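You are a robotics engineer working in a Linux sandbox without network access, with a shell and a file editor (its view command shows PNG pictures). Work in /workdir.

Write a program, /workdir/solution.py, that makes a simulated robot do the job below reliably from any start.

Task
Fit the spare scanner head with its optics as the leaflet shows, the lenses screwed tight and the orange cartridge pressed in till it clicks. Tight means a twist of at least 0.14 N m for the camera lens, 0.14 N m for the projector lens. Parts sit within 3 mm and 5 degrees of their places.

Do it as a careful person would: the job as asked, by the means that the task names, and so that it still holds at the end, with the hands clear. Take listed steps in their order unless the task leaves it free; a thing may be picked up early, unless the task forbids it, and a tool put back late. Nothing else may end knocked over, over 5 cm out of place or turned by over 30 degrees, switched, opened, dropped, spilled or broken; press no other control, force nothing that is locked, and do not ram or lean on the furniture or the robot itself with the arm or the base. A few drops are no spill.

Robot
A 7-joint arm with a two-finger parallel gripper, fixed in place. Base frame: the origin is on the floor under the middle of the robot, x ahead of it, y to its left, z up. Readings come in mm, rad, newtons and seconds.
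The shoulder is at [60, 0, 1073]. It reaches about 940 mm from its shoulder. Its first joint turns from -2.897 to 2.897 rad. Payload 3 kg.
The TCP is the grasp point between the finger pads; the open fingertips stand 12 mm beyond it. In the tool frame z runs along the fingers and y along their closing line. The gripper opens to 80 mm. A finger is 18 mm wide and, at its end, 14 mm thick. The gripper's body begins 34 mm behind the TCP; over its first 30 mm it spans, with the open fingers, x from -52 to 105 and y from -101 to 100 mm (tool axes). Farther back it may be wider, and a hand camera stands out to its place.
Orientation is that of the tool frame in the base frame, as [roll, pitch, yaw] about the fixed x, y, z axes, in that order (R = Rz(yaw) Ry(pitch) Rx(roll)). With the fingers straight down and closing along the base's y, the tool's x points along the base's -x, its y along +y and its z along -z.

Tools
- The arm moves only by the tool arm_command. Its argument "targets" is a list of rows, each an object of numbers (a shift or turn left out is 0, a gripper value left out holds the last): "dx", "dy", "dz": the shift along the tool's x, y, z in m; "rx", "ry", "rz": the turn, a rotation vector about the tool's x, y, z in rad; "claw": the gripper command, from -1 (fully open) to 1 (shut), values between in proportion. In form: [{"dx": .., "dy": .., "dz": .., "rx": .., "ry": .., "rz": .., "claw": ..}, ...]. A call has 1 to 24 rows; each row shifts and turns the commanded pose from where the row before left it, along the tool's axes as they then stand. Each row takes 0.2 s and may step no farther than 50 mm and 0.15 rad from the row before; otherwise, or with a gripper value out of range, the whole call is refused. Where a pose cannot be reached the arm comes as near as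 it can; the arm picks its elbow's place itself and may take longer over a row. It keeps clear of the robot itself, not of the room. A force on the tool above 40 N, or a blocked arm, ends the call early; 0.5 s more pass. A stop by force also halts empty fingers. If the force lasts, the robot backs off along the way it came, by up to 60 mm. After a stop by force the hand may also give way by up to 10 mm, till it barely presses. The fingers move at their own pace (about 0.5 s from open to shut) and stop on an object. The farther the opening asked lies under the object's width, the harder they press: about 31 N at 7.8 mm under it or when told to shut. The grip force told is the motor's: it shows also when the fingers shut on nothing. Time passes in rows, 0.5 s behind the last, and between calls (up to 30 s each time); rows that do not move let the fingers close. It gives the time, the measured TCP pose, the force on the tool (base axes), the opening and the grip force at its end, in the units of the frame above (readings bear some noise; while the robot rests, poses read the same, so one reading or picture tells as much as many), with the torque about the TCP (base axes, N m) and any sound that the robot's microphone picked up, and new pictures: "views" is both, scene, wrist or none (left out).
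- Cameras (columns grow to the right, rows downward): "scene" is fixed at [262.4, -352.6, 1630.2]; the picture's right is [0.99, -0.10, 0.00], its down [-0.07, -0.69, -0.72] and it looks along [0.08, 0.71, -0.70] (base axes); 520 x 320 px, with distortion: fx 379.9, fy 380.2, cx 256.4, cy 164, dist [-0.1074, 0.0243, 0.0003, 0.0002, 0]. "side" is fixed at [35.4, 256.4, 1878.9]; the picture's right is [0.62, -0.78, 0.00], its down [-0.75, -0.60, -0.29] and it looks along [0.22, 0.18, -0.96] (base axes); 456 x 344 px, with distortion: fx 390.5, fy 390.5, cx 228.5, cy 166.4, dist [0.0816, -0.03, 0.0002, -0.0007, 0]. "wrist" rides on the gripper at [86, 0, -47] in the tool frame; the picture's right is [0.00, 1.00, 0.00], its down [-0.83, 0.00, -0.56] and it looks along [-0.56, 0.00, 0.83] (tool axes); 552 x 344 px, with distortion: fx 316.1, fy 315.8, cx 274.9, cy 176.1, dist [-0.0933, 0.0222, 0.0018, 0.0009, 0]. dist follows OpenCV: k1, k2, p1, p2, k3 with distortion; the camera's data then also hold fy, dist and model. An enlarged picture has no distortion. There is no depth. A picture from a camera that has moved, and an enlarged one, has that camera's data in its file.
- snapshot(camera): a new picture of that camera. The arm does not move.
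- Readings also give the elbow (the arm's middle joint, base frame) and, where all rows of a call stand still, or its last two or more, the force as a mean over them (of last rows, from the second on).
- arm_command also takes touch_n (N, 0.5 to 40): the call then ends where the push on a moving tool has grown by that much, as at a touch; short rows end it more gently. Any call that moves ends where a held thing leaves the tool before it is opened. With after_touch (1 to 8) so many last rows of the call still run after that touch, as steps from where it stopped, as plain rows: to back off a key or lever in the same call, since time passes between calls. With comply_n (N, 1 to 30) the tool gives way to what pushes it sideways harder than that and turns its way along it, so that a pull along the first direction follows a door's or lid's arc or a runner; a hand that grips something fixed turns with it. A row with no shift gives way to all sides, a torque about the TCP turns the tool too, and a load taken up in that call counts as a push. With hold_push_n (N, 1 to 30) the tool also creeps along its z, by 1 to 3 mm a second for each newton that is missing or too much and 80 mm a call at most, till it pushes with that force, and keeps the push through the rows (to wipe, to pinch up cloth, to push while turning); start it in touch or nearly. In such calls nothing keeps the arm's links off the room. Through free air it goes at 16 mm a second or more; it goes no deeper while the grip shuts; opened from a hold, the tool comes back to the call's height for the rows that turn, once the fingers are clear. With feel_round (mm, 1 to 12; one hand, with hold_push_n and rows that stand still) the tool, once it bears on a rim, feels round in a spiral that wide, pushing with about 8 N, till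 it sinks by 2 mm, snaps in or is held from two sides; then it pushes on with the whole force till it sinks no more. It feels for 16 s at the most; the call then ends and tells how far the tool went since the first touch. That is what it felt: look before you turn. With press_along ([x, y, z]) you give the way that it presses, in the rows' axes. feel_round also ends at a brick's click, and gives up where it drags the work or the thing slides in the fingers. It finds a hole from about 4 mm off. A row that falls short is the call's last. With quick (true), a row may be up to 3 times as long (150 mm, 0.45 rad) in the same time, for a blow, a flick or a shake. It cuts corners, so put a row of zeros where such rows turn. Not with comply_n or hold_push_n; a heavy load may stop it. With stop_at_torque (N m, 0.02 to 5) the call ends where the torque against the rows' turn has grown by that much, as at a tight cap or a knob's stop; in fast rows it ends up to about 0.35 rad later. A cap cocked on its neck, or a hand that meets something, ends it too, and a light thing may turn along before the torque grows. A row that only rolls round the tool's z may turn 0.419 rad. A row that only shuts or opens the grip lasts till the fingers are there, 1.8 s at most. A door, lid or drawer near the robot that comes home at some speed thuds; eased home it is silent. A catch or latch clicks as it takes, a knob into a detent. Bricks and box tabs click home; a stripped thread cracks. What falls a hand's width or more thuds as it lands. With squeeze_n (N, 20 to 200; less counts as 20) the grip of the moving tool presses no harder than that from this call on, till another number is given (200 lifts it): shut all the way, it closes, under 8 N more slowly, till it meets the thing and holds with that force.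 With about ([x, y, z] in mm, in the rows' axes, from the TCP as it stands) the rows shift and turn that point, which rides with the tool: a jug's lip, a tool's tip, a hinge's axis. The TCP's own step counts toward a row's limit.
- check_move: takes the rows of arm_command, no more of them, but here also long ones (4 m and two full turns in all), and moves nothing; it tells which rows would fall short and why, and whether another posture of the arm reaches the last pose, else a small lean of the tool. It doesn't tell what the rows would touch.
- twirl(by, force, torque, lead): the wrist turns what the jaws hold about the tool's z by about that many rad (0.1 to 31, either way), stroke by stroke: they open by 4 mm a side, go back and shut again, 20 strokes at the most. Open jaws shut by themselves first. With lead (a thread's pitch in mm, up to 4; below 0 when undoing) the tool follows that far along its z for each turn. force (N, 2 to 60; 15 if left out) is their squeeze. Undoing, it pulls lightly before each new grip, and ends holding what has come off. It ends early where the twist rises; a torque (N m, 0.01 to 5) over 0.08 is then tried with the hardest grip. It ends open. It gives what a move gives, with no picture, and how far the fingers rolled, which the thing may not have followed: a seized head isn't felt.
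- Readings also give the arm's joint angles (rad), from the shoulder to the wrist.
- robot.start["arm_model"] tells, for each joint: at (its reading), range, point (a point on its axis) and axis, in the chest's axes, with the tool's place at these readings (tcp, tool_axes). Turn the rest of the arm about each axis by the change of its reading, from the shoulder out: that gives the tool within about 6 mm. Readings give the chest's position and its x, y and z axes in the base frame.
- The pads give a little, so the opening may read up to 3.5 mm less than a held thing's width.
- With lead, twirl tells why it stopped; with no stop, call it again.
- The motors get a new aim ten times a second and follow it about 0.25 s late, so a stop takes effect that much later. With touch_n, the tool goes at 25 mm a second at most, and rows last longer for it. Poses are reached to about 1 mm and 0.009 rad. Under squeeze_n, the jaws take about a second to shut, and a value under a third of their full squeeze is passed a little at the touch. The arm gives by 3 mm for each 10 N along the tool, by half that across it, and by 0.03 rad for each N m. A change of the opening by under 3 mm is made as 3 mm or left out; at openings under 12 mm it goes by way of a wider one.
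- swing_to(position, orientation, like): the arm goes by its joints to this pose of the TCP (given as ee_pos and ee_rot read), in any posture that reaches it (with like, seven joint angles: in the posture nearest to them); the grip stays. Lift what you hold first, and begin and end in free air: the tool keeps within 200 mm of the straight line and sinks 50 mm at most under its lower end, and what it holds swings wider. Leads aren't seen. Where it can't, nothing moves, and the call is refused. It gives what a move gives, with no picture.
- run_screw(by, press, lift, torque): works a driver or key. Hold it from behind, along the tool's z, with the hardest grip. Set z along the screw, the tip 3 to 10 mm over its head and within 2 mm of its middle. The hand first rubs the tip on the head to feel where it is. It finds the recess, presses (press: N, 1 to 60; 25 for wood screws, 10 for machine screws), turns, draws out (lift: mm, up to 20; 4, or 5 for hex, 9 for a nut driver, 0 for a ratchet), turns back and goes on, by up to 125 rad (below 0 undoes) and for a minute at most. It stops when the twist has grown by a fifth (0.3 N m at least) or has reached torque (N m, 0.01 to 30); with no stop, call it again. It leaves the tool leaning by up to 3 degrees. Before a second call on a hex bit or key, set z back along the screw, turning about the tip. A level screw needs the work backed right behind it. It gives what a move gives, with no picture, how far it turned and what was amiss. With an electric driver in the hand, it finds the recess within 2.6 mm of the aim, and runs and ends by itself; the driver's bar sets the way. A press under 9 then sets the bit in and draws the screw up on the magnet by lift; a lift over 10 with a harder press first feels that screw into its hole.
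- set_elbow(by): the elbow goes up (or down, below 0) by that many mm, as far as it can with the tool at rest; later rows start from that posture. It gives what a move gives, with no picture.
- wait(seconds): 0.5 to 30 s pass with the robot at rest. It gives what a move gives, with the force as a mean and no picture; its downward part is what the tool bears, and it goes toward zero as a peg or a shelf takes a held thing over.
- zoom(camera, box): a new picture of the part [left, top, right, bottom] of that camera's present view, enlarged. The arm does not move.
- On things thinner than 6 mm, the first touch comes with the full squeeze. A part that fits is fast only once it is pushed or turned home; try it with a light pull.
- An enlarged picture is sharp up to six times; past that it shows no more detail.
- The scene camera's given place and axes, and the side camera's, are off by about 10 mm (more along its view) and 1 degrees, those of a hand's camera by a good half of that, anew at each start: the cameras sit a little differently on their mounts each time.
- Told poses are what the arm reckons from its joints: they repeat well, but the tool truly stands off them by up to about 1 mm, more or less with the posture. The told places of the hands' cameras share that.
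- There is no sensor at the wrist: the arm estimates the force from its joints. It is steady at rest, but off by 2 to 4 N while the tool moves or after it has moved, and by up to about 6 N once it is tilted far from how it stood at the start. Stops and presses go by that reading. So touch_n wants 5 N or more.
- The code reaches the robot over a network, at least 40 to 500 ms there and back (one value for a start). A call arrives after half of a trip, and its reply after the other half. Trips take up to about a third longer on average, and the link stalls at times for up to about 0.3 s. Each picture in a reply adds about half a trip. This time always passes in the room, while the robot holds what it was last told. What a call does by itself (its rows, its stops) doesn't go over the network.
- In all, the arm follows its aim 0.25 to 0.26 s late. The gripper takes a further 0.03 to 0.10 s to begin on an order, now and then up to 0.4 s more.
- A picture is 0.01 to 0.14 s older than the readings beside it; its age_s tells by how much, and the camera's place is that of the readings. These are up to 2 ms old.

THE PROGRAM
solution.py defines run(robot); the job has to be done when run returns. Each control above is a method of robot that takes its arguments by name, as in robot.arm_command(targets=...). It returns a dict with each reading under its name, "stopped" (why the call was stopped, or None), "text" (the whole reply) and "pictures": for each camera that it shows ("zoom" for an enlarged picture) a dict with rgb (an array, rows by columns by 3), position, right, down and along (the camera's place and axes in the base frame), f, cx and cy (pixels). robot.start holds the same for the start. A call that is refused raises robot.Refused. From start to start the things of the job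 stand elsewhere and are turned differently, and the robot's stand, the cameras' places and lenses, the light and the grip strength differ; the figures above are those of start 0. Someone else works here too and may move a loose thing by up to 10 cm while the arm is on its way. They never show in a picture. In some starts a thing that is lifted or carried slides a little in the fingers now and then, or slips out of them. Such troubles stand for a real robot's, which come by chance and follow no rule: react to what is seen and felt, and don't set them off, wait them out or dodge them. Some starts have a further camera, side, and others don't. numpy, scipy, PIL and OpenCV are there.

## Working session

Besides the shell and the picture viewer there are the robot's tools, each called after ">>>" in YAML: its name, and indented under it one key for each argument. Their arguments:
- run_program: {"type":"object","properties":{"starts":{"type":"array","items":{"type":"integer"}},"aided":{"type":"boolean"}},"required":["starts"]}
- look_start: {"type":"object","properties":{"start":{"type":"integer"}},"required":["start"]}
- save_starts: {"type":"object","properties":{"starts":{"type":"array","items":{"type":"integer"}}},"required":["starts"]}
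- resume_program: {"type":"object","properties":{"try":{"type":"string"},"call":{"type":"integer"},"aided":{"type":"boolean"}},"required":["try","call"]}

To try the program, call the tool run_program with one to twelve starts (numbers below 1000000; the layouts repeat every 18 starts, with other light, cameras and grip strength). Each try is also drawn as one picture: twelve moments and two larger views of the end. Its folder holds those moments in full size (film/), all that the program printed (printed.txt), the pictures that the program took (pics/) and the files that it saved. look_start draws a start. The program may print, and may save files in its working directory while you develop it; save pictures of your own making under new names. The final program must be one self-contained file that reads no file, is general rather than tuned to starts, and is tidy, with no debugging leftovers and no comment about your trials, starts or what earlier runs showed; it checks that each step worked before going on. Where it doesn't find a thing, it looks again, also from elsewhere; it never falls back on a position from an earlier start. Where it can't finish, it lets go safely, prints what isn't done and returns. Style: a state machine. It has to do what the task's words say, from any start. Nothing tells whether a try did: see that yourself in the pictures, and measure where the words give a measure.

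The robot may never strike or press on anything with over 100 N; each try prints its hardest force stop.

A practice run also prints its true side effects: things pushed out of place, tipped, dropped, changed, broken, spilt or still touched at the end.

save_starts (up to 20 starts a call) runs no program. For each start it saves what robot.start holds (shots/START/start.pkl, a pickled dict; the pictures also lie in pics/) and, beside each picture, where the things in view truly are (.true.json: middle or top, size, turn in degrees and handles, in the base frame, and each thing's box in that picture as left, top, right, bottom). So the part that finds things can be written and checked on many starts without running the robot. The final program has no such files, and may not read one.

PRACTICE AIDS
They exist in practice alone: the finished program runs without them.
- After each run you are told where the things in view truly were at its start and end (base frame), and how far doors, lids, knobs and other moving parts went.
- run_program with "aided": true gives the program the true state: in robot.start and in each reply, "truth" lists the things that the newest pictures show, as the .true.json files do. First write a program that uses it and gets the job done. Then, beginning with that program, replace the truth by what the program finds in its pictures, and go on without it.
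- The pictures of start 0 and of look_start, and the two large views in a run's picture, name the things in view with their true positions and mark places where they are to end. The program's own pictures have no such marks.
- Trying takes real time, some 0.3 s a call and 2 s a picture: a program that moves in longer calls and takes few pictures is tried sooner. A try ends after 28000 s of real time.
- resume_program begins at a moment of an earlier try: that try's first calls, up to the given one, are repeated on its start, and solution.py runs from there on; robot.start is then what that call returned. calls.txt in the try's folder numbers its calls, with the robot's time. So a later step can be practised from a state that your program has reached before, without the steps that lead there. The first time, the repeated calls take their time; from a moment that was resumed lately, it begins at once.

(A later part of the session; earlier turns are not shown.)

```bash
cd /workdir && cat src/e_job.py
```

```text
# ---------------------------------------------------------------- the job

STEPS = (*((FILTER, y) for y in MOUNTS_Y),
         *zip((CAMERA, PROJECTOR, CAMERA), MOUNTS_Y),
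         (GUARD, MOUNTS_Y[1]),
         *((HOOD, y) for y in MOUNTS_Y),
         (CARTRIDGE, PORT_Y))
CALIBRATION_POSES = ((-30, 25, 180, 0, 0, 0), (-20, 60, 150, 0.9, 0, 0), (-20, 50, 140, 0, 0, -0.3),
                     (-25, 25, 140, 0, 0.4, 0), (-10, 25, 112, 0, 0, 0), (-50, 25, 150, 0, -0.25, 0),
                     (-20, 0, 140, 0, 0, 0.3), (-20, -10, 150, -0.9, 0, 0))
SURVEY_POSES = ((-105, -300, 270, 0, 0.15, 0), (-105, 0, 270, 0, 0.15, 0), (-105, 300, 270, 0, 0.15, 0))
SEARCH_POSES = ((-150, 400, 230, 0, 0.2, 0), (-60, 400, 230, 0.3, 0, 0), (-30, 250, 230, -0.5, 0, 0),
                (-150, 130, 230, 0, 0.2, 0), (-150, -130, 230, 0, 0.2, 0), (-30, -250, 230, 0.5, 0, 0),
                (-60, -400, 230, -0.3, 0, 0), (-150, -400, 230, 0, 0.2, 0))
PARK_POSE = (-110, 0, 260, 0, 0, 0)
STROKE = 2.4
TIGHT = 0.22            # N m: the twist asked for, and a margin for the reading
GUARD_LEAN = 0.08
SEATED = 3              # how far over its seat a part may seem to stand
MOST_SLIDE = 22         # how far a part may have sunk in the fingers
MOST_SETBACKS, MOST_APPROACHES, MOST_STROKES = 10, 24, 20


class Job:
    """The state machine: each state is a method that returns the next state."""

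    def __init__(self, robot):
        self.arm = Arm(robot)
        self.bench = Bench(self.arm)
        self.calibrated = False
        self.target = None      # the loose part that the hand is after
        self.grasp = None
        self.held = None        # the part in the hand, in the tool frame
        self.goal = None        # the tool pose that seats the part; None while no part is near its seat
        self.turned = 0.        # how far the lens has been screwed in
        self.begin_step()

    def begin_step(self):
        self.setbacks = 0
        self.tried = []         # the grasp poses that the hand has gone for
        self.wanted = []        # the grasps for which room is being made
        self.shunned = []       # where nothing is to be set down again

    def run(self):
        state = self.find_head
        while state:
            try:
                state = state()
            except (Setback, self.arm.robot.Refused) as setback:
                print(f"{state.__name__}: {setback}")
                self.setbacks += 1
                if state == self.give_up:
                    break
                state = self.recover if self.setbacks <= MOST_SETBACKS else self.give_up
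        left = STEPS[len(self.bench.fitted):]
        print("Not done: " + ", ".join(kind.name for kind, _ in left) if left else "The head is fitted.")

    @property
    def seat(self):
        kind, y = STEPS[len(self.bench.fitted)]
        return standing(kind, 0, y, kind.seat)

    @property
    def kind(self):
        return self.seat.kind

    @property
    def holding(self):
        return self.held is not None and self.arm.width > EMPTY

    def observe(self):
        view = self.arm.look()
        self.bench.note(view, dict.fromkeys(kind for kind, _ in STEPS[len(self.bench.fitted):]))
        return view

    def follow(self, way, opening=None):
        for pose in way:
            self.arm.sweep(pose, opening)

    def travel(self, goal):
        """Go to goal by a clear way, if there is one."""
        way = self.bench.way_to(goal, self.arm.width, self.held)
        self.follow(way or [])
        return way is not None

    def let_go(self, opening):
        self.arm.grip(opening)
        self.held = None

    # ---- taking stock

    def find_head(self):
        """Find the head from afar, then its mounts from above."""
        arm = self.arm
        pictures = arm.robot.start["pictures"]
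        if self.setbacks:
            pictures = {name: arm.robot.snapshot(camera=name)["pictures"][name] for name in pictures}
        blocks = sorted((block for picture in pictures.values()
                         for block in green_blocks(View(picture, camera_frame(picture)))),
                        key=lambda block: block[0])
        if not blocks:
            arm.move(arm.aim + 0.5 * YAW)
            raise Setback("the head is not in sight")
        _, middle, along = blocks[self.setbacks % len(blocks)]
        yaw = heading(middle) + wrap(2 * (along + np.pi / 2 - heading(middle))) / 2
        arm.shift_bench(inv(arm.bench) @ frame((*middle, USUAL_TABLE_HEIGHT), (0, 0, yaw)))
        self.follow([np.r_[-110, arm.aim[1], 260, arm.aim[3:]], (-90, MOUNTS_Y[1], 230, 0, 0, 0)], FULLY_OPEN)
        view = arm.look()
        for depth in (0, -10, 10, -20, 20, -30, 30):        # the camera's place is least sure along its view
            view.camera = arm.tool @ arm.mount @ frame((0, 0, depth))
            row = row_of_three(candidates(view, [standing(MOUNT, floor=MOUNT_HEIGHT)],
                                          lambda spots: np.abs(spots[:, 0]) < 110))
            if row:
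                arm.mount = inv(arm.tool) @ view.camera
                arm.shift_bench(frame((*row[0][:2], 0), (0, 0, row[1] % np.pi - np.pi / 2))
                                @ frame((0, -MOUNTS_Y[1], 0)))
                return self.touch_head
        raise Setback("the mounts are not in sight")

    def touch_head(self):
        """Take the height of the head by touching it between two mounts."""
        arm = self.arm
        level = grip_at(np.array([0, np.mean(MOUNTS_Y[:2])]), HEAD_HEIGHT, 0)
        arm.move(level + 25 * UP, opening=0)
        if arm.feel(level - 25 * UP, step=1.5):
            raise Setback("the head is not under the fingers")
        arm.shift_bench(frame((0, 0, arm.pose[2] - level[2])))
        arm.move(arm.aim + 45 * UP)
        return self.calibrate

    def calibrate(self):
        """Look at the mounts from many sides, which fixes the head's place and the camera's."""
        shots = []
        for pose in CALIBRATION_POSES:
            self.arm.sweep(pose, FULLY_OPEN)
            shots.append((self.arm.look(), self.arm.tool))
        self.arm.calibrate(shots)
        self.arm.move(self.arm.aim + 60 * UP)
        self.calibrated, self.setbacks = True, 0
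        return self.survey

    def survey(self):
        """Look over the whole table, and from more places while the next part is missing."""
        turned = [np.add(pose, turn * YAW) for turn in (0, 0.7, -0.7) for pose in SEARCH_POSES]
        for count, pose in enumerate((*SURVEY_POSES, *turned), 1):
            if self.travel(pose):
                self.observe()
            if count >= len(SURVEY_POSES):
                if any(part.kind is self.kind for part in self.bench.loose):
                    return self.choose
                self.bench.upset.add(self.kind)
        print(f"survey: no {self.kind.name} is to be seen")
        return self.give_up

    # ---- picking up

    def choose(self):
        """Pick the part for the next step, or one that stands in its way, and go over it."""
        parts = sorted((part for part in self.bench.loose if part.kind is self.kind),
                       key=lambda part: norm(part.middle - self.arm.shoulder))
        if not parts:
            return self.survey
        if len(self.tried) > MOST_APPROACHES:
            print(f"choose: the {self.kind.name} does not come to hand")
            return self.give_up
        if any(self.approach(part) for part in parts):
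            return self.sight
        self.wanted = self.bench.grasps_if_alone(parts[0])
        blockers = dict.fromkeys(other for grasp in self.wanted for other in self.bench.loose
                                 if other is not parts[0] and self.bench.hinders(other, grasp))
        if any(self.approach(other) for other in blockers):
            return self.sight
        raise Setback(f"the {self.kind.name} cannot be reached")

    def approach(self, part):
        """Go over the part with the fingers open, for a grasp that has not failed twice."""
        for grasp in self.bench.grasps(part):
            if sum(grasp.resembles(pose) for pose in self.tried) >= 2:
                continue
            way = self.bench.way_to(backed(grasp.pose, HOVER), max(grasp.opening, self.arm.width),
                                    then=[grasp.pose])
            if way is not None:
                self.target, self.grasp = part, grasp
                self.tried.append(grasp.pose)
                self.follow(way, grasp.opening)
                return True
        return False

    def track(self, view):
        """Let the grasp follow the target as the view shows it. Tells whether it may still be there."""
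        whole = len(outline(view, self.target)[0])
        view.screens = self.bench.obstacles()
        if view.read(view.free, outline(view, self.target)[1]).sum() < 0.3 * whole:
            return True
        part = fitted(view, slid(view, self.target, 8))
        if part.support < 0.6 or not part.matches(self.target):
            return False
        motion = part.place @ inv(self.target.place)
        if not part.on_side and part.kind is not GUARD:
            motion = frame(part.middle - self.target.middle)
        self.grasp.pose = tool_pose(motion @ tool_frame(self.grasp.pose), self.grasp.pose[3])
        self.target.place = part.place
        return True

    def sight(self):
        """Measure the part from above and again from close by; if it has moved, plan anew."""
        arm, bench, grasp = self.arm, self.bench, self.grasp
        view = self.observe()
        if not any(map(self.target.matches, bench.loose)):
            return self.choose
        bench.loose = [part for part in bench.loose if not self.target.matches(part)]
        if not self.track(view):
            return self.choose
        if bench.clearance([grasp.pose, backed(grasp.pose, 30)], grasp.opening) < 0.5:
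            bench.loose.append(self.target)
            return self.choose
        arm.move(backed(grasp.pose, CLOSE))
        if self.track(arm.look()):
            return self.take
        arm.move(backed(grasp.pose, HOVER))
        self.observe()
        return self.choose

    def pick_up(self, goal):
        """Come down round the target, close on it and draw it gently to goal."""
        arm, grasp, name = self.arm, self.grasp, self.target.kind.name
        if not arm.feel(grasp.pose, near=1.5):
            raise Setback("something is in the way of the fingers")
        arm.grip(0)
        if not max(grasp.width - 8, EMPTY) < arm.width < grasp.width + 2.5 + 30 * norm(grasp.skew):
            raise Setback(f"the fingers did not close on the {name}")
        self.held = grasp.hold(self.target, arm.tool)
        if not arm.feel(goal, near=10) or not self.holding:
            self.let_go(grasp.opening)
            raise Setback(f"the {name} did not come along")

    def take(self):
        pose = self.grasp.pose
        self.pick_up(backed(pose, 25) + 20 * UP)
        return self.bring if self.grasp.purpose == "fit" and self.held.kind is self.kind else self.set_down

    def set_down(self):
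        """Put the held part where, and the way round that, it is easy to take."""
        arm, name = self.arm, self.held.kind.name
        for pose, part in islice(self.bench.rests(self.held, self.grasp, self.shunned, self.wanted), 12):
            way = self.bench.way_to(pose + 35 * UP, arm.width, self.held, then=[pose])
            if way is not None:
                self.shunned.append(Solid(frame(part.middle), (5, 100)))
                self.follow(way)
                arm.feel(pose - 4 * UP, near=9)
                if arm.pose[2] - pose[2] > MOST_SLIDE or not self.holding:
                    raise Setback(f"the {name} did not come down on the table")
                self.let_go(self.grasp.opening)
                self.bench.loose.append(part)
                arm.move(arm.aim + 50 * UP, step=25)
                return self.choose
        raise Setback(f"there is no free place for the {name}")

    # ---- fitting

    def seated_pose(self, yaw):
        """The tool pose at which the held part sits in its seat.

        The guard goes in with the hand leaning a little away from the leaflet.
        """
        place = self.seat.place
        if self.kind is GUARD:
            pivot = frame((0, 0, GUARD.seat + 4))
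            place = (frame((0, 0, GUARD.radius * GUARD_LEAN)) @ pivot
                     @ frame(turn=(0, -GUARD_LEAN, 0)) @ inv(pivot) @ place)
        tool = tool_frame([0, 0, 0, yaw, 0, 0])
        tool = frame(turn=np.cross(tool[:3, :3] @ self.held.axis, place[:3, 2])) @ tool
        tool[:3, 3] = place[:3, 3] - tool[:3, :3] @ self.held.middle
        return tool_pose(tool, yaw)

    def bring(self):
        """Carry the part over its seat."""
        yaw = {GUARD: np.copysign(np.pi / 2, self.grasp.pose[3]), CARTRIDGE: 0.8,
               CAMERA: STROKE / 2, PROJECTOR: STROKE / 2}.get(self.kind, 0)
        self.goal = self.seated_pose(yaw)
        if not self.travel(self.goal + (self.kind.entry + 16) * UP):
            raise Setback(f"there is no way to the seat of the {self.kind.name}")
        self.arm.sounds, self.turned = "", 0.
        return self.insert

    def insert(self):
        """Lower the part till it bears; where it may have caught on a rim, feel for the way in."""
        arm = self.arm
        arm.advance(self.goal - 4 * UP, step=4, touch_n=TOUCH)
        before = np.inf
        while self.holding and self.goal[2] + SEATED < arm.pose[2] < before - 1.5:
            before = arm.pose[2]
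            arm.push(12, 3, feel_round=3)
            self.goal[:2] = arm.pose[:2]
        self.let_go(self.grasp.width + 10)
        return self.probe

    def probe(self):
        """Feel with the fingertips whether the part is in its seat, over it or not there at all."""
        arm, kind = self.arm, self.kind
        level = grip_at(self.goal, kind.seat + kind.height, *self.goal[3:])
        if not self.travel(level + (kind.entry + 8) * UP):
            raise Setback(f"there is no way to the seat of the {kind.name}")
        arm.grip(kind.rim)
        arm.feel(level - 8 * UP, near=8 + SEATED)
        rise = arm.pose[2] - level[2]
        if rise < -THREAD_DEPTH - SEATED:
            self.goal = None
            raise Setback(f"the {kind.name} is not in its seat")
        if rise > SEATED:
            return self.retake
        return self.screw if kind in LENSES else self.press if kind is CARTRIDGE else self.next_step

    def retake(self):
        """Lift off the part that the fingertips have found perched, to take it afresh from the table."""
        arm, kind = self.arm, self.kind
        pose = arm.pose - (kind.height - kind.tips) * UP
        self.target = Part(kind, nudged(self.seat.place, (pose - self.goal) * UP))
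        self.grasp = Grasp(pose, kind.width, "shift", skew=(0, pose[5]))
        arm.move(arm.aim + 5 * UP)
        arm.grip(self.grasp.opening)
        self.pick_up(self.goal + (kind.entry + 25) * UP)
        self.goal = None
        return self.set_down

    def screw(self):
        """Turn the lens in, stroke by stroke and slowly toward the end, till it is tight."""
        arm, kind = self.arm, self.kind
        arm.move(arm.aim + 5 * UP)
        arm.grip(kind.width + 10)
        for _ in range(MOST_STROKES):
            tips = kind.seat + kind.tips - THREAD_DEPTH * min(self.turned / THREAD, 1)
            arm.roll(arm.aim[3] - STROKE / 2, 0.4)
            if not arm.feel(grip_at(self.goal, tips, STROKE / 2), near=2.5):
                raise Setback("something is in the way of the fingers")
            arm.grip(0)
            if abs(arm.width - kind.width) > 4:
                raise Setback(f"the fingers did not close on the {kind.name}")
            self.stroke()
            force, twist = arm.force, arm.twist
            arm.grip(kind.width + 10)
            self.goal[:2] += np.clip(0.08 * (force - arm.force)[:2], -0.8, 0.8)
            if twist - arm.twist > TIGHT and self.turned > THREAD - 0.6:
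                return self.next_step
        raise Setback(f"the {kind.name} does not come tight")

    def stroke(self):
        """One turn of the wrist; where the twist rises, it goes on in small steps till it is firm."""
        arm = self.arm
        start, idle, easy = arm.pose[3], arm.twist, THREAD - 0.8 - self.turned
        if easy > 0.2:
            free = arm.roll(min(easy, STROKE), 0.4, stop_at_torque=0.45)
        else:
            free = arm.roll(1.15, 0.05, stop_at_torque=0.35)
        for _ in range(0 if free else 14):
            arm.roll(0.02, 0.02)
            if arm.twist - idle > 2 * TIGHT:
                break
        self.turned += start - arm.pose[3]

    def press(self):
        """Push on the cartridge's cap with the shut fingers, harder each time, till it clicks."""
        arm = self.arm
        for force, deeper in ((24, 0), (30, 0), (30, 3)):
            arm.push(force, 10)
            arm.advance(arm.aim - deeper * UP, step=1)
            if "snap" in arm.sounds or "click" in arm.sounds:
                return self.next_step
        raise Setback("the cartridge did not click")

    def next_step(self):
        self.back_off()
        self.bench.fitted.append(Part(self.kind, nudged(
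            self.seat.place, -THREAD_DEPTH * (self.kind in LENSES) * UP)))
        self.goal = None
        self.begin_step()
        return self.choose if len(self.bench.fitted) < len(STEPS) else self.park

    # ---- ending, and getting over a setback

    def back_off(self):
        """Draw a low hand back along its fingers, or straight up if that leaves more room."""
        arm = self.arm
        if arm.aim[2] < 140:
            arm.move(max((arm.aim + 60 * UP, backed(arm.aim, 60)), key=lambda pose: self.bench.clearance(
                between(arm.aim, pose, 30, 1), arm.width)), step=20)

    def recover(self):
        """Come free, and go on from what is in the hand, in the seat or on the table."""
        arm = self.arm
        if self.holding or (self.goal is not None and norm((arm.aim - self.goal)[:2]) > 25):
            self.goal = None
        if not self.holding:
            self.let_go(arm.width + 12 * (arm.width > EMPTY and arm.reply["finger_force"] > 5))
        self.back_off()
        if not self.calibrated:
            return self.find_head
        self.bench.upset |= {self.kind, self.target.kind if self.target else self.kind}
        return self.set_down if self.holding else self.survey if self.goal is None else self.probe

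    def give_up(self):
        """Put down what is held, if need be just where the hand is, and draw back."""
        if self.holding:
            with suppress(Setback):
                self.set_down()
        if self.holding:
            self.arm.feel(self.arm.aim * (1 - UP))
            self.let_go(self.grasp.opening)
        self.back_off()
        self.travel(PARK_POSE)

    def park(self):
        self.travel(PARK_POSE)


def run(robot):
    Job(robot).run()
```

```bash
cd /workdir && cat src/c_arm.py src/d_plan.py
```

```text
# ---------------------------------------------------------------- the arm

FULLY_OPEN, EMPTY = 80, 0.8
TOUCH = 8
UPPER_ARM, FOREARM, FOREARM_DIP, WRIST_BACK, WRIST_SIDE = 326.6, 392.8, 0.21, 207, 88
WRIST_RADIUS, ELBOW_SWING = 76, 85
HAND_BODY = np.vstack([solid.skin(14) for solid in (
    box((-19, 19), (-101, 101), (-100, -34)),
    box((-26, 26), (-70, 70), (-100, -55)),
    box((-32, 32), (-45, 45), (-110, -75)),
    Solid(frame((0, 0, -180)), (46, 70)),
    box((-33, 33), (-90, -40), (-210, -120)),
    box((72, 108), (-16, 16), (-78, -37)),       # camera
    box((-52, 72), (-12, 12), (-85, -40)))])


def fingers(opening):
    """Points on each of the two fingers, in the tool frame."""
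    finger = np.array([[x * (9 + 1.5 * up), opening / 2 + y * (14 + 12 * up), 12 - 46 * up]
                       for x, y, up in product((-1, 0, 1), (0, 0.5, 1), np.linspace(0, 1, 8))])
    return finger, finger * [1, -1, 1]


def hand(opening):
    return np.vstack([HAND_BODY, *fingers(opening)])


def camera_frame(picture):
    matrix = frame(picture["position"])
    matrix[:3, :3] = np.array([picture["right"], picture["down"], picture["along"]]).T
    return matrix


def backed(pose, distance):
    """The pose drawn back along the fingers."""
    return np.r_[apply(tool_frame(pose), [0, 0, -distance]), pose[3:]]


def claw(opening):
    return float(np.clip(1 - 2 * opening / FULLY_OPEN, -1, 1))


@dataclass
class Posture:
    """How the arm stands with its elbow up."""
    wrist: np.ndarray
    forearm: np.ndarray     # directions
    fingers: np.ndarray
    bend: float             # of the wrist, in the plane of the arm and across it
    across: float

    def housing(self):
        """The middles of balls that hold the wrist; a nearly straight wrist may be rolled any way."""
        hinges = np.cross(self.forearm, [self.fingers])
        if norm(hinges) < 0.35 or self.bend < 0:
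            level = np.cross(self.forearm, [0, 0, 1])
            hinges = CIRCLE[::5, :2] @ [level, np.cross(self.forearm, level)]
        hinges /= norm(hinges, axis=1, keepdims=True)
        return self.wrist + np.vstack([[0, 0, 0], 90 * hinges, 60 * hinges - 110 * self.forearm])


class Arm:
    """Moves and looks in the bench frame, and keeps track of the commanded pose."""

    def __init__(self, robot):
        self.robot = robot
        self.reply = robot.start
        self.sounds = ""
        self.bench = np.eye(4)
        self.aim = tool_pose(self.tool, 0)
        self.mount = inv(self.tool) @ camera_frame(robot.start["pictures"]["wrist"])
        self.shoulder = np.add(robot.start["chest position"], robot.start["arm_model"]["point"][1])

    @property
    def tool(self):
        turn = Rotation.from_euler("xyz", self.reply["ee_rot"]).as_rotvec()
        return inv(self.bench) @ frame(self.reply["ee_pos"], turn)

    @property
    def pose(self):
        return tool_pose(self.tool, self.aim[3])

    @property
    def width(self):
        return self.reply["width"]

    @property
    def force(self):
        return self.reply["ft_force"] @ self.bench[:3, :3]

    @property
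    def twist(self):
        return self.reply["ft_torque"][2]

    def shift_bench(self, change):
        """Let the bench frame be this frame from now on."""
        self.bench = self.bench @ change
        self.shoulder = apply(inv(change), self.shoulder)
        self.aim = tool_pose(inv(change) @ tool_frame(self.aim), self.aim[3] - heading(change[:, 0]))

    def bearing(self, point):
        return heading(point[:3] - self.shoulder)

    def posture(self, pose):
        tool = tool_frame(pose)
        wrist = behind = apply(tool, [0, 0, -WRIST_BACK])
        for _ in range(3):
            reach = wrist - self.shoulder
            plane = frame(turn=(0, 0, heading(reach)))[:3, :3]
            ahead, across, up = tool[:3, 2] @ plane
            cosine = (reach @ reach + FOREARM ** 2 - UPPER_ARM ** 2) / (2 * norm(reach) * FOREARM)
            slope = np.arcsin(reach[2] / norm(reach)) - np.arccos(min(cosine, 1)) - FOREARM_DIP
            bend = wrap(slope - np.arctan2(up, ahead))
            slope += max(0.2 - bend, 0)
            forearm = plane @ [np.cos(slope), 0, np.sin(slope)]
            inward = tool[:3, 2] * (forearm @ tool[:3, 2]) - forearm
            wrist = behind + WRIST_SIDE * inward / norm(inward)
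        return Posture(wrist, forearm, tool[:3, 2], bend, across)

    def reaches(self, pose, ease=0.):
        """Whether the arm takes this pose, with ease (rad) to spare in its wrist."""
        arm = self.posture(pose)
        last_joint = self.bearing(pose) - pose[3]
        last_joint -= wrap(heading(apply(inv(tool_frame(pose)), arm.wrist)) + last_joint)
        return (norm(arm.wrist - self.shoulder) < UPPER_ARM + FOREARM - 4 - 60 * max(ease, 0)
                and (arm.bend > 0.12 + ease / 2 or (abs(arm.across) < 0.08 and arm.bend > ease - 0.4))
                and abs(last_joint + 0.785) < 2.78 - ease)

    def rows(self, poses):
        frames = [tool_frame(pose) for pose in (self.aim, *poses)]
        steps = [inv(before) @ after for before, after in zip(frames, frames[1:])]
        return [dict(zip(("dx", "dy", "dz", "rx", "ry", "rz"),
                         [*(step[:3, 3] / 1000).tolist(),
                          *Rotation.from_matrix(step[:3, :3]).as_rotvec().tolist()]))
                for step in steps]

    def can_follow(self, poses):
        """Whether the robot itself finds this path within reach."""
        path = [pose for start, goal in zip((self.aim, *poses), poses)
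                for pose in between(start, goal, 400, 0.9)]
        try:
            return "fall short" not in self.robot.check_move(targets=self.rows(path))["text"]
        except self.robot.Refused:
            return False

    def command(self, rows, goal, **options):
        """Run the rows, which lead to goal. Tells whether they ran to their end."""
        self.reply = self.robot.arm_command(targets=rows, **options)
        self.sounds += str(self.reply.get("heard", ""))
        self.aim = np.array(goal, float)
        miss = self.pose - self.aim
        yielded = self.reply["stopped"] or "hold_push_n" in options or norm(miss[:3]) > 3.5
        self.aim += miss * (1 if yielded else 0.3)
        return not self.reply["stopped"]

    def advance(self, goal, step=45, opening=None, **options):
        """Go straight to goal. Tells whether nothing stopped the arm."""
        poses = between(self.aim, np.asarray(goal, float), step, 0.14)
        while poses:
            rows = self.rows(poses[:24])
            if opening is not None:
                rows[0]["claw"] = claw(opening)
            if not self.command(rows, poses[:24][-1], **options):
                return False
            poses = poses[24:]
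        return True

    def move(self, goal, **options):
        if not self.advance(goal, **options):
            raise Setback(f"the arm was stopped: {self.reply['stopped']}")

    def sweep(self, goal, opening=None):
        """Move through free air, raising the elbow again whenever turning has swung it aside."""
        for pose in between(self.aim, np.asarray(goal, float), np.inf, 1):
            self.move(pose, opening=opening)
            plane = frame(self.shoulder, (0, 0, self.bearing(self.posture(pose).wrist)))
            if abs(apply(inv(self.bench @ plane), self.reply["elbow"])[1]) > ELBOW_SWING:
                self.reply = self.robot.set_elbow(by=300)

    def feel(self, goal, near=0., step=4):
        """Go toward goal till something is in the way. Tells whether the hand came near enough.

        The force reading can feign a light touch, so an early stop is tried again more firmly.
        """
        return any(self.advance(goal, step, touch_n=force) or norm((self.pose - goal)[:3]) < near
                   for force in (TOUCH, TOUCH + 5))

    def push(self, force, rows, **options):
        self.command([{}] * rows, self.aim, hold_push_n=force, **options)

    def roll(self, angle, step, **options):
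        """Turn the hand clockwise about its own axis. Tells whether nothing stopped it."""
        count = max(1, int(np.ceil(abs(angle) / step)))
        return self.command([{"rz": angle / count}] * count, self.aim - angle * YAW, **options)

    def grip(self, opening):
        self.command([{"claw": claw(opening)}], self.aim)

    def look(self):
        """A picture from the hand camera, with the fingers masked."""
        self.command([{}], self.aim, views="wrist")
        cover = [apply(self.tool, finger * [1.15, 1, 1.1]) for finger in fingers(self.width - 2)]
        return View(self.reply["pictures"]["wrist"], self.tool @ self.mount, cover)

    def calibrate(self, shots):
        """From (view, tool frame) pairs of the mounts, correct the camera's place and the bench."""
        rings = [standing(MOUNT, 0, y, MOUNT_HEIGHT) for y in MOUNTS_Y]
        spread = np.r_[[6] * 3, [0.015] * 3, 20, 20, 0, 0, 0, 0.05, [0.1] * 3 * len(shots)]

        def pose_cameras(values):
            change = values * spread
            for (view, tool), slack in zip(shots, change[12:].reshape(-1, 3)):
                view.camera = (frame(slack) @ inv(frame(change[6:9], change[9:12])) @ tool
                               @ nudged(self.mount, change))

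        def misses(values):
            pose_cameras(values)
            return np.concatenate([values] + [((view.project(points) - found) * normals).sum(1)
                                              for view, points, found, normals in seen])

        values = np.zeros(len(spread))
        for reach, span in ((16, 3), (0, 3), (0, 2)):
            pose_cameras(values)
            seen = []
            for (view, _), ring in product(shots, rings):
                match = slid(view, ring, reach)
                points, found, normals = sightings(view, match, span)
                if match.support > 0.6 and len(points) > 50:
                    seen.append((view, apply(ring.place, points), found, normals))
            if len(seen) < 2 * len(shots):
                raise Setback("the mounts were not seen clearly")
            fit = least_squares(misses, values, loss="soft_l1", f_scale=1.5)
            values = fit.x
        if np.median(np.abs(fit.fun)) > 0.8:
            raise Setback("the pictures of the mounts do not agree")
        change = values * spread
        self.mount = nudged(self.mount, change)
        self.shift_bench(frame(change[6:9], change[9:12]))


# ---------------------------------------------------------------- planning

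HOVER, CLOSE = 95, 36
LEAN_TO_TURN, TURNS = -0.38, (1.42, 1.3, 1.15, 1.0)
HOOD_WALL, HOOD_FLARE = 6, 0.125
YAWS = np.arange(-34, 55) * 0.08
HALF_TURNS = np.arange(-2, 3) * np.pi


@dataclass
class Grasp:
    pose: np.ndarray
    width: float
    purpose: str            # "fit" the part, "turn" its top end upward, or only "shift" it
    spare: float = 16       # how much wider than the part the fingers come down
    skew: tuple = (0, 0)    # the yaw and roll by which the closing pads turn the part

    @property
    def opening(self):
        return min(self.width + self.spare, FULLY_OPEN)

    @property
    def square(self):
        """The pose that would take the part without turning it."""
        return self.pose - [0, 0, 0, self.skew[0], 0, self.skew[1]]

    def resembles(self, pose):
        return norm((self.pose - pose)[:3]) < 6 and norm((self.pose - pose)[3:]) < 0.35

    def hold(self, part, tool):
        """The part in the frame of the tool that has closed on it, midway between the pads."""
        miss = apply(inv(tool), self.pose[:3]) * [1, 0, 1]
        return part.seen_from(frame(miss) @ inv(tool_frame(self.square)))


def grip_at(point, tips, yaw, pitch=0., roll=0., width=0., short=0.):
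    """The pose over point with the fingers' lowest corner at the height tips.

    A leaning hand may stay short of the point and hold the part with the ends of its pads.
    """
    drop = 12 * np.cos(pitch) + 9 * abs(np.sin(pitch)) + (width / 2 + 20) * abs(np.sin(roll))
    back = np.sign(pitch) * short * np.array([np.cos(yaw), np.sin(yaw)])
    return np.array([*(point[:2] + back), tips + drop, yaw, pitch, roll])


def guard_grasps(part):
    tips = part.middle[2] - GUARD.height / 2 + GUARD.tips
    tabs = apply(part.place, [[0, -TAB_OFFSET, 0], [0, TAB_OFFSET, 0]])
    yaws = heading(part.place[:, 0]) + HALF_TURNS
    yield [Grasp(grip_at(tab, tips, yaw + np.pi / 2), GUARD.width, "fit")
           for tab, yaw in product(tabs, yaws)]
    for leans in ((0,), (-0.3, 0.3, 0.6)):
        yield [Grasp(grip_at(tab, tips, yaw, lean), TAB_LENGTH, "shift")
               for tab, yaw, lean in product(tabs, yaws, leans)]
    yield [Grasp(grip_at(tab, tips, yaw + np.pi / 2, lean), GUARD.width, "shift")
           for tab, yaw, lean in product(tabs, yaws, (-0.3, 0, 0.3))]


def standing_grasps(part):
    kind, foot = part.kind, part.kind.body[0]
    tips = part.middle[2] - kind.height / 2 + kind.tips
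    width = kind.width if part.upright else foot.low_radius + foot.high_radius

    def around(leans, short=0, purpose="shift"):
        deeper = 5 * (kind in (FILTER, HOOD) and any(leans))
        return [Grasp(grip_at(part.middle, tips - deeper, yaw, lean, short=short), width, purpose, spare)
                for yaw, lean, spare in product(YAWS, leans, (16, 8))]

    yield around((0,), purpose="fit") if part.upright else around((LEAN_TO_TURN,), purpose="turn")
    yield from map(around, ((-0.2, 0.2), (-0.38, 0.4), (0.55, 0.7)))
    for roll in (HOOD_FLARE, 0.3, 0.45, 0.53) * (kind is HOOD and int(part.upright)):
        yield [Grasp(grip_at(part.middle + side * 25 * np.array([-np.sin(yaw), np.cos(yaw), 0]),
                             tips - 7, yaw, lean, side * roll), HOOD_WALL, "shift",
                     skew=(0, side * (roll - HOOD_FLARE)))
               for yaw, lean, side in product(YAWS, (-0.38, -0.25, -0.12, 0, 0.3), (-1, 1))]
    for short in (3, 6, 8)[:2 + (kind is FILTER)]:
        yield around((0.55, 0.7, 0.82, 0.92, 1.0), short)


def lying_grasps(part):
    kind = part.kind
    yaws, width = heading(-part.axis) + HALF_TURNS, 2 * kind.radius
    tips = max(part.middle[2] - 10, 2.5)
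    ends = [part.middle + side * part.axis * (kind.height / 2 - 5) for side in (1, 0, -1)]
    yield [Grasp(grip_at(ends[0], tips, yaw, LEAN_TO_TURN), kind.width, "turn", 16 + width - kind.width)
           for yaw in yaws[::2]]
    for leans, skew, roll, short in (((0, -0.3, 0.3), 0, 0.15, 0), ((0, -0.38, 0.4), 0.5, 0.15, 0),
                                     ((-0.4, 0.6, 0.8, 0.92), 0.5, 0.25, 8)):
        turns = list(product(yaws, leans, np.unique(np.linspace(-skew, skew, 5)), (0, -roll, roll)))
        across = [Grasp(grip_at(end, tips, yaw + skew, lean, roll, width), width, "shift",
                        16 + 20 * abs(skew), (skew, roll))
                  for end, (yaw, lean, skew, roll) in product(ends, turns)]
        yield across + [Grasp(grip_at(part.middle, tips, yaw + (np.pi + skew) / 2, lean, roll,
                                      kind.height, short), kind.height, "shift", 16, (skew / 2, roll))
                        for yaw, lean, skew, roll in turns]


def grasp_choices(part):
    """Groups of grasps of the part, the most useful group first."""
    if part.kind is GUARD:
        return guard_grasps(part)
    return lying_grasps(part) if part.on_side else standing_grasps(part)


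class Bench:
    """What stands where, and the ways for the hand among these things."""

    def __init__(self, arm):
        self.arm = arm
        self.loose, self.fitted = [], []
        self.upset = set()      # the kinds of which a part may have fallen over

    def fixtures(self):
        return [*FURNITURE, *(solid for part in self.fitted for solid in part.solids())]

    def obstacles(self, but=None):
        return self.fixtures() + [solid for part in self.loose if part is not but
                                  for solid in part.solids()]

    def note(self, view, kinds):
        """Bring the loose parts up to date with this view."""
        found = parts_in(view, kinds, self.fixtures(), self.upset)
        for part in self.loose:
            plain = (view.read(view.free, outline(view, part)[1]).all()
                     and in_sight(view.eye, part.skin()[::9] + [0, 0, 4], self.obstacles(part)).all())
            support = fitted(view, part).support
            if support > 0.5 or not plain:
                found.append(Part(part.kind, part.place, max(support - 0.1, 0.5)))
        self.loose = distinct(found)

    def clearance(self, poses, opening, held=None, but=None):
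        """The least gap between the hand, with what it holds, and the things around."""
        shape = np.vstack([hand(opening), *([held.skin()] if held else [])])
        solids, least = self.obstacles(but), np.inf
        for pose in poses:
            points, housing = apply(tool_frame(pose), shape), self.arm.posture(pose).housing()
            near = [solid for solid in solids if solid.distance(pose[:3]) < 150] + list(FURNITURE[-2:])
            least = min(least, distance_to(near, points).min(), 3 * points[:, 2].min() + 2,
                        min(distance_to(solids, housing).min(), housing[:, 2].min()) - WRIST_RADIUS)
            if least < 0:
                break
        return least

    def room_for(self, grasp, part, ease):
        """The clearance on the way into the grasp; none if the arm lacks that ease there."""
        way = [grasp.pose, backed(grasp.pose, 30), backed(grasp.pose, HOVER)]
        if all(self.arm.reaches(pose, ease) for pose in way[::2]):
            return self.clearance(way, grasp.opening, but=part)
        return 0

    def sight_of(self, part, pose):
        """The share of the part that nothing hides from the hand camera at this pose."""
        eye = (tool_frame(pose) @ self.arm.mount)[:3, 3]
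        around = apply(part.place, CIRCLE[::8] * part.kind.radius / 2)
        return in_sight(eye, around, self.obstacles(part)).mean()

    def grasps(self, part):
        """The grasps of the part that are in reach and leave room, the best first."""
        def best(rated, count):
            return [grasp for _, grasp in sorted(rated, key=lambda entry: -entry[0])[:count]]

        doubtful = []
        for group in grasp_choices(part):
            good = []
            for grasp in group:
                room = self.room_for(grasp, part, -0.6)
                handy = np.pi / 2 * (part.kind is GUARD and grasp.purpose == "fit")
                merit = (min(room, 9) + min(grasp.spare, 16) / 3 - abs(grasp.pose[3] - handy)
                         - 6 * norm(grasp.skew) - 2 * abs(self.arm.posture(grasp.pose).across))
                if room > 1:
                    merit += 5 * self.sight_of(part, backed(grasp.pose, CLOSE))
                if room >= 4 and self.room_for(grasp, part, 0):
                    good.append((merit, grasp))
                elif room > 1:
                    doubtful.append((merit, grasp))
            yield from best(good, 4)
        yield from best(doubtful, 30)

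    def grasps_if_alone(self, part):
        """The best grasps that the part would have with no other loose part on the table."""
        alone = Bench(self.arm)
        alone.fitted = self.fitted
        return list(islice(alone.grasps(part), 8))

    def hinders(self, part, grasp):
        points = np.vstack([apply(tool_frame(backed(grasp.pose, distance)), hand(grasp.opening))
                            for distance in (0, 30, HOVER)])
        housing = self.arm.posture(grasp.pose).housing()
        return min(distance_to(part.solids(), points).min(),
                   distance_to(part.solids(), housing).min() - WRIST_RADIUS) < 6

    def routes(self, goal, opening, held=None):
        """Clear ways from the arm's pose to goal, the lowest and shortest first."""
        start = self.arm.aim
        at_ends = self.clearance([start, goal], opening, held)
        margins = sorted({min(margin, at_ends - 1) for margin in (14, 4)}, reverse=True)
        for margin, rise, lane in product(margins, (0, 20, 45, 80, 130), (None, -20, -110, -250)):
            level = max(start[2], goal[2]) + rise
            way = [np.r_[pose[:2], level, pose[3:]] for pose in (start, goal)]
            if lane is not None:
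                way[1:1] = [np.r_[min(pose[0], lane), pose[1:]] for pose in way]
            way = [pose for before, pose in zip((start, *way), (*way, goal))
                   if np.abs(pose - before).max() > 1e-6]
            poses = [pose for before, after in zip((start, *way), way)
                     for pose in between(before, after, 25, 0.2)]
            if all(self.arm.reaches(pose, -0.6) for pose in poses[:-1]) and all(
                    self.clearance([pose], opening, held) >= margin for pose in poses):
                yield way

    def way_to(self, goal, opening, held=None, then=()):
        """A clear way to goal that the robot can follow, and on through then; or None."""
        for way in islice(self.routes(np.array(goal, float), opening, held), 2):
            if self.arm.can_follow([*way, *then]):
                return way
        return None

    def rests(self, held, grasp, shunned, wanted):
        """Poses that set the held part on free table, first those where it is easy to take.

        They keep it off the shunned solids and out of the way of the wanted grasps.
        """
        for turn in TURNS if grasp.purpose == "turn" else (0,):
            low = np.r_[0, 0, 0, 0, grasp.square[4:]] + turn * PITCH
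            low -= apply(tool_frame(low), held.skin())[:, 2].min() * UP
            if apply(tool_frame(low), hand(grasp.opening))[:, 2].min() > 3:
                break
        here = self.arm.aim
        poses = [low + [x, y, 0, yaw, 0, 0]
                 for x, y, yaw in product(range(-150, 30, 30), range(-400, 401, 40), YAWS[2::4])]
        awkward = []
        for pose in sorted(poses, key=lambda pose: norm((pose - here)[:2]) + 50 * abs(pose[3] - here[3])
                           + 1500 * max(abs(self.arm.posture(pose).across), 0.3)):
            part = held.seen_from(tool_frame(pose)).settled()
            if (self.arm.reaches(pose, 0.2)
                    and (np.abs(part.skin()[:, :2]) < np.subtract(TABLE_HALF, 15)).all()
                    and distance_to(self.obstacles() + shunned, part.skin()).min() > 20
                    and self.clearance([pose, pose + 50 * UP], grasp.opening) > 7
                    and not any(self.hinders(part, other) for other in wanted)):
                if self.easy_to_take(part):
                    yield pose, part
                else:
                    awkward.append((pose, part))
        yield from awkward

    def easy_to_take(self, part):
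        return any(abs(grasp.pose[3]) < 2 and grasp.spare >= 16 and self.room_for(grasp, part, 0.3) > 7
                   for grasp in next(grasp_choices(part)))
```

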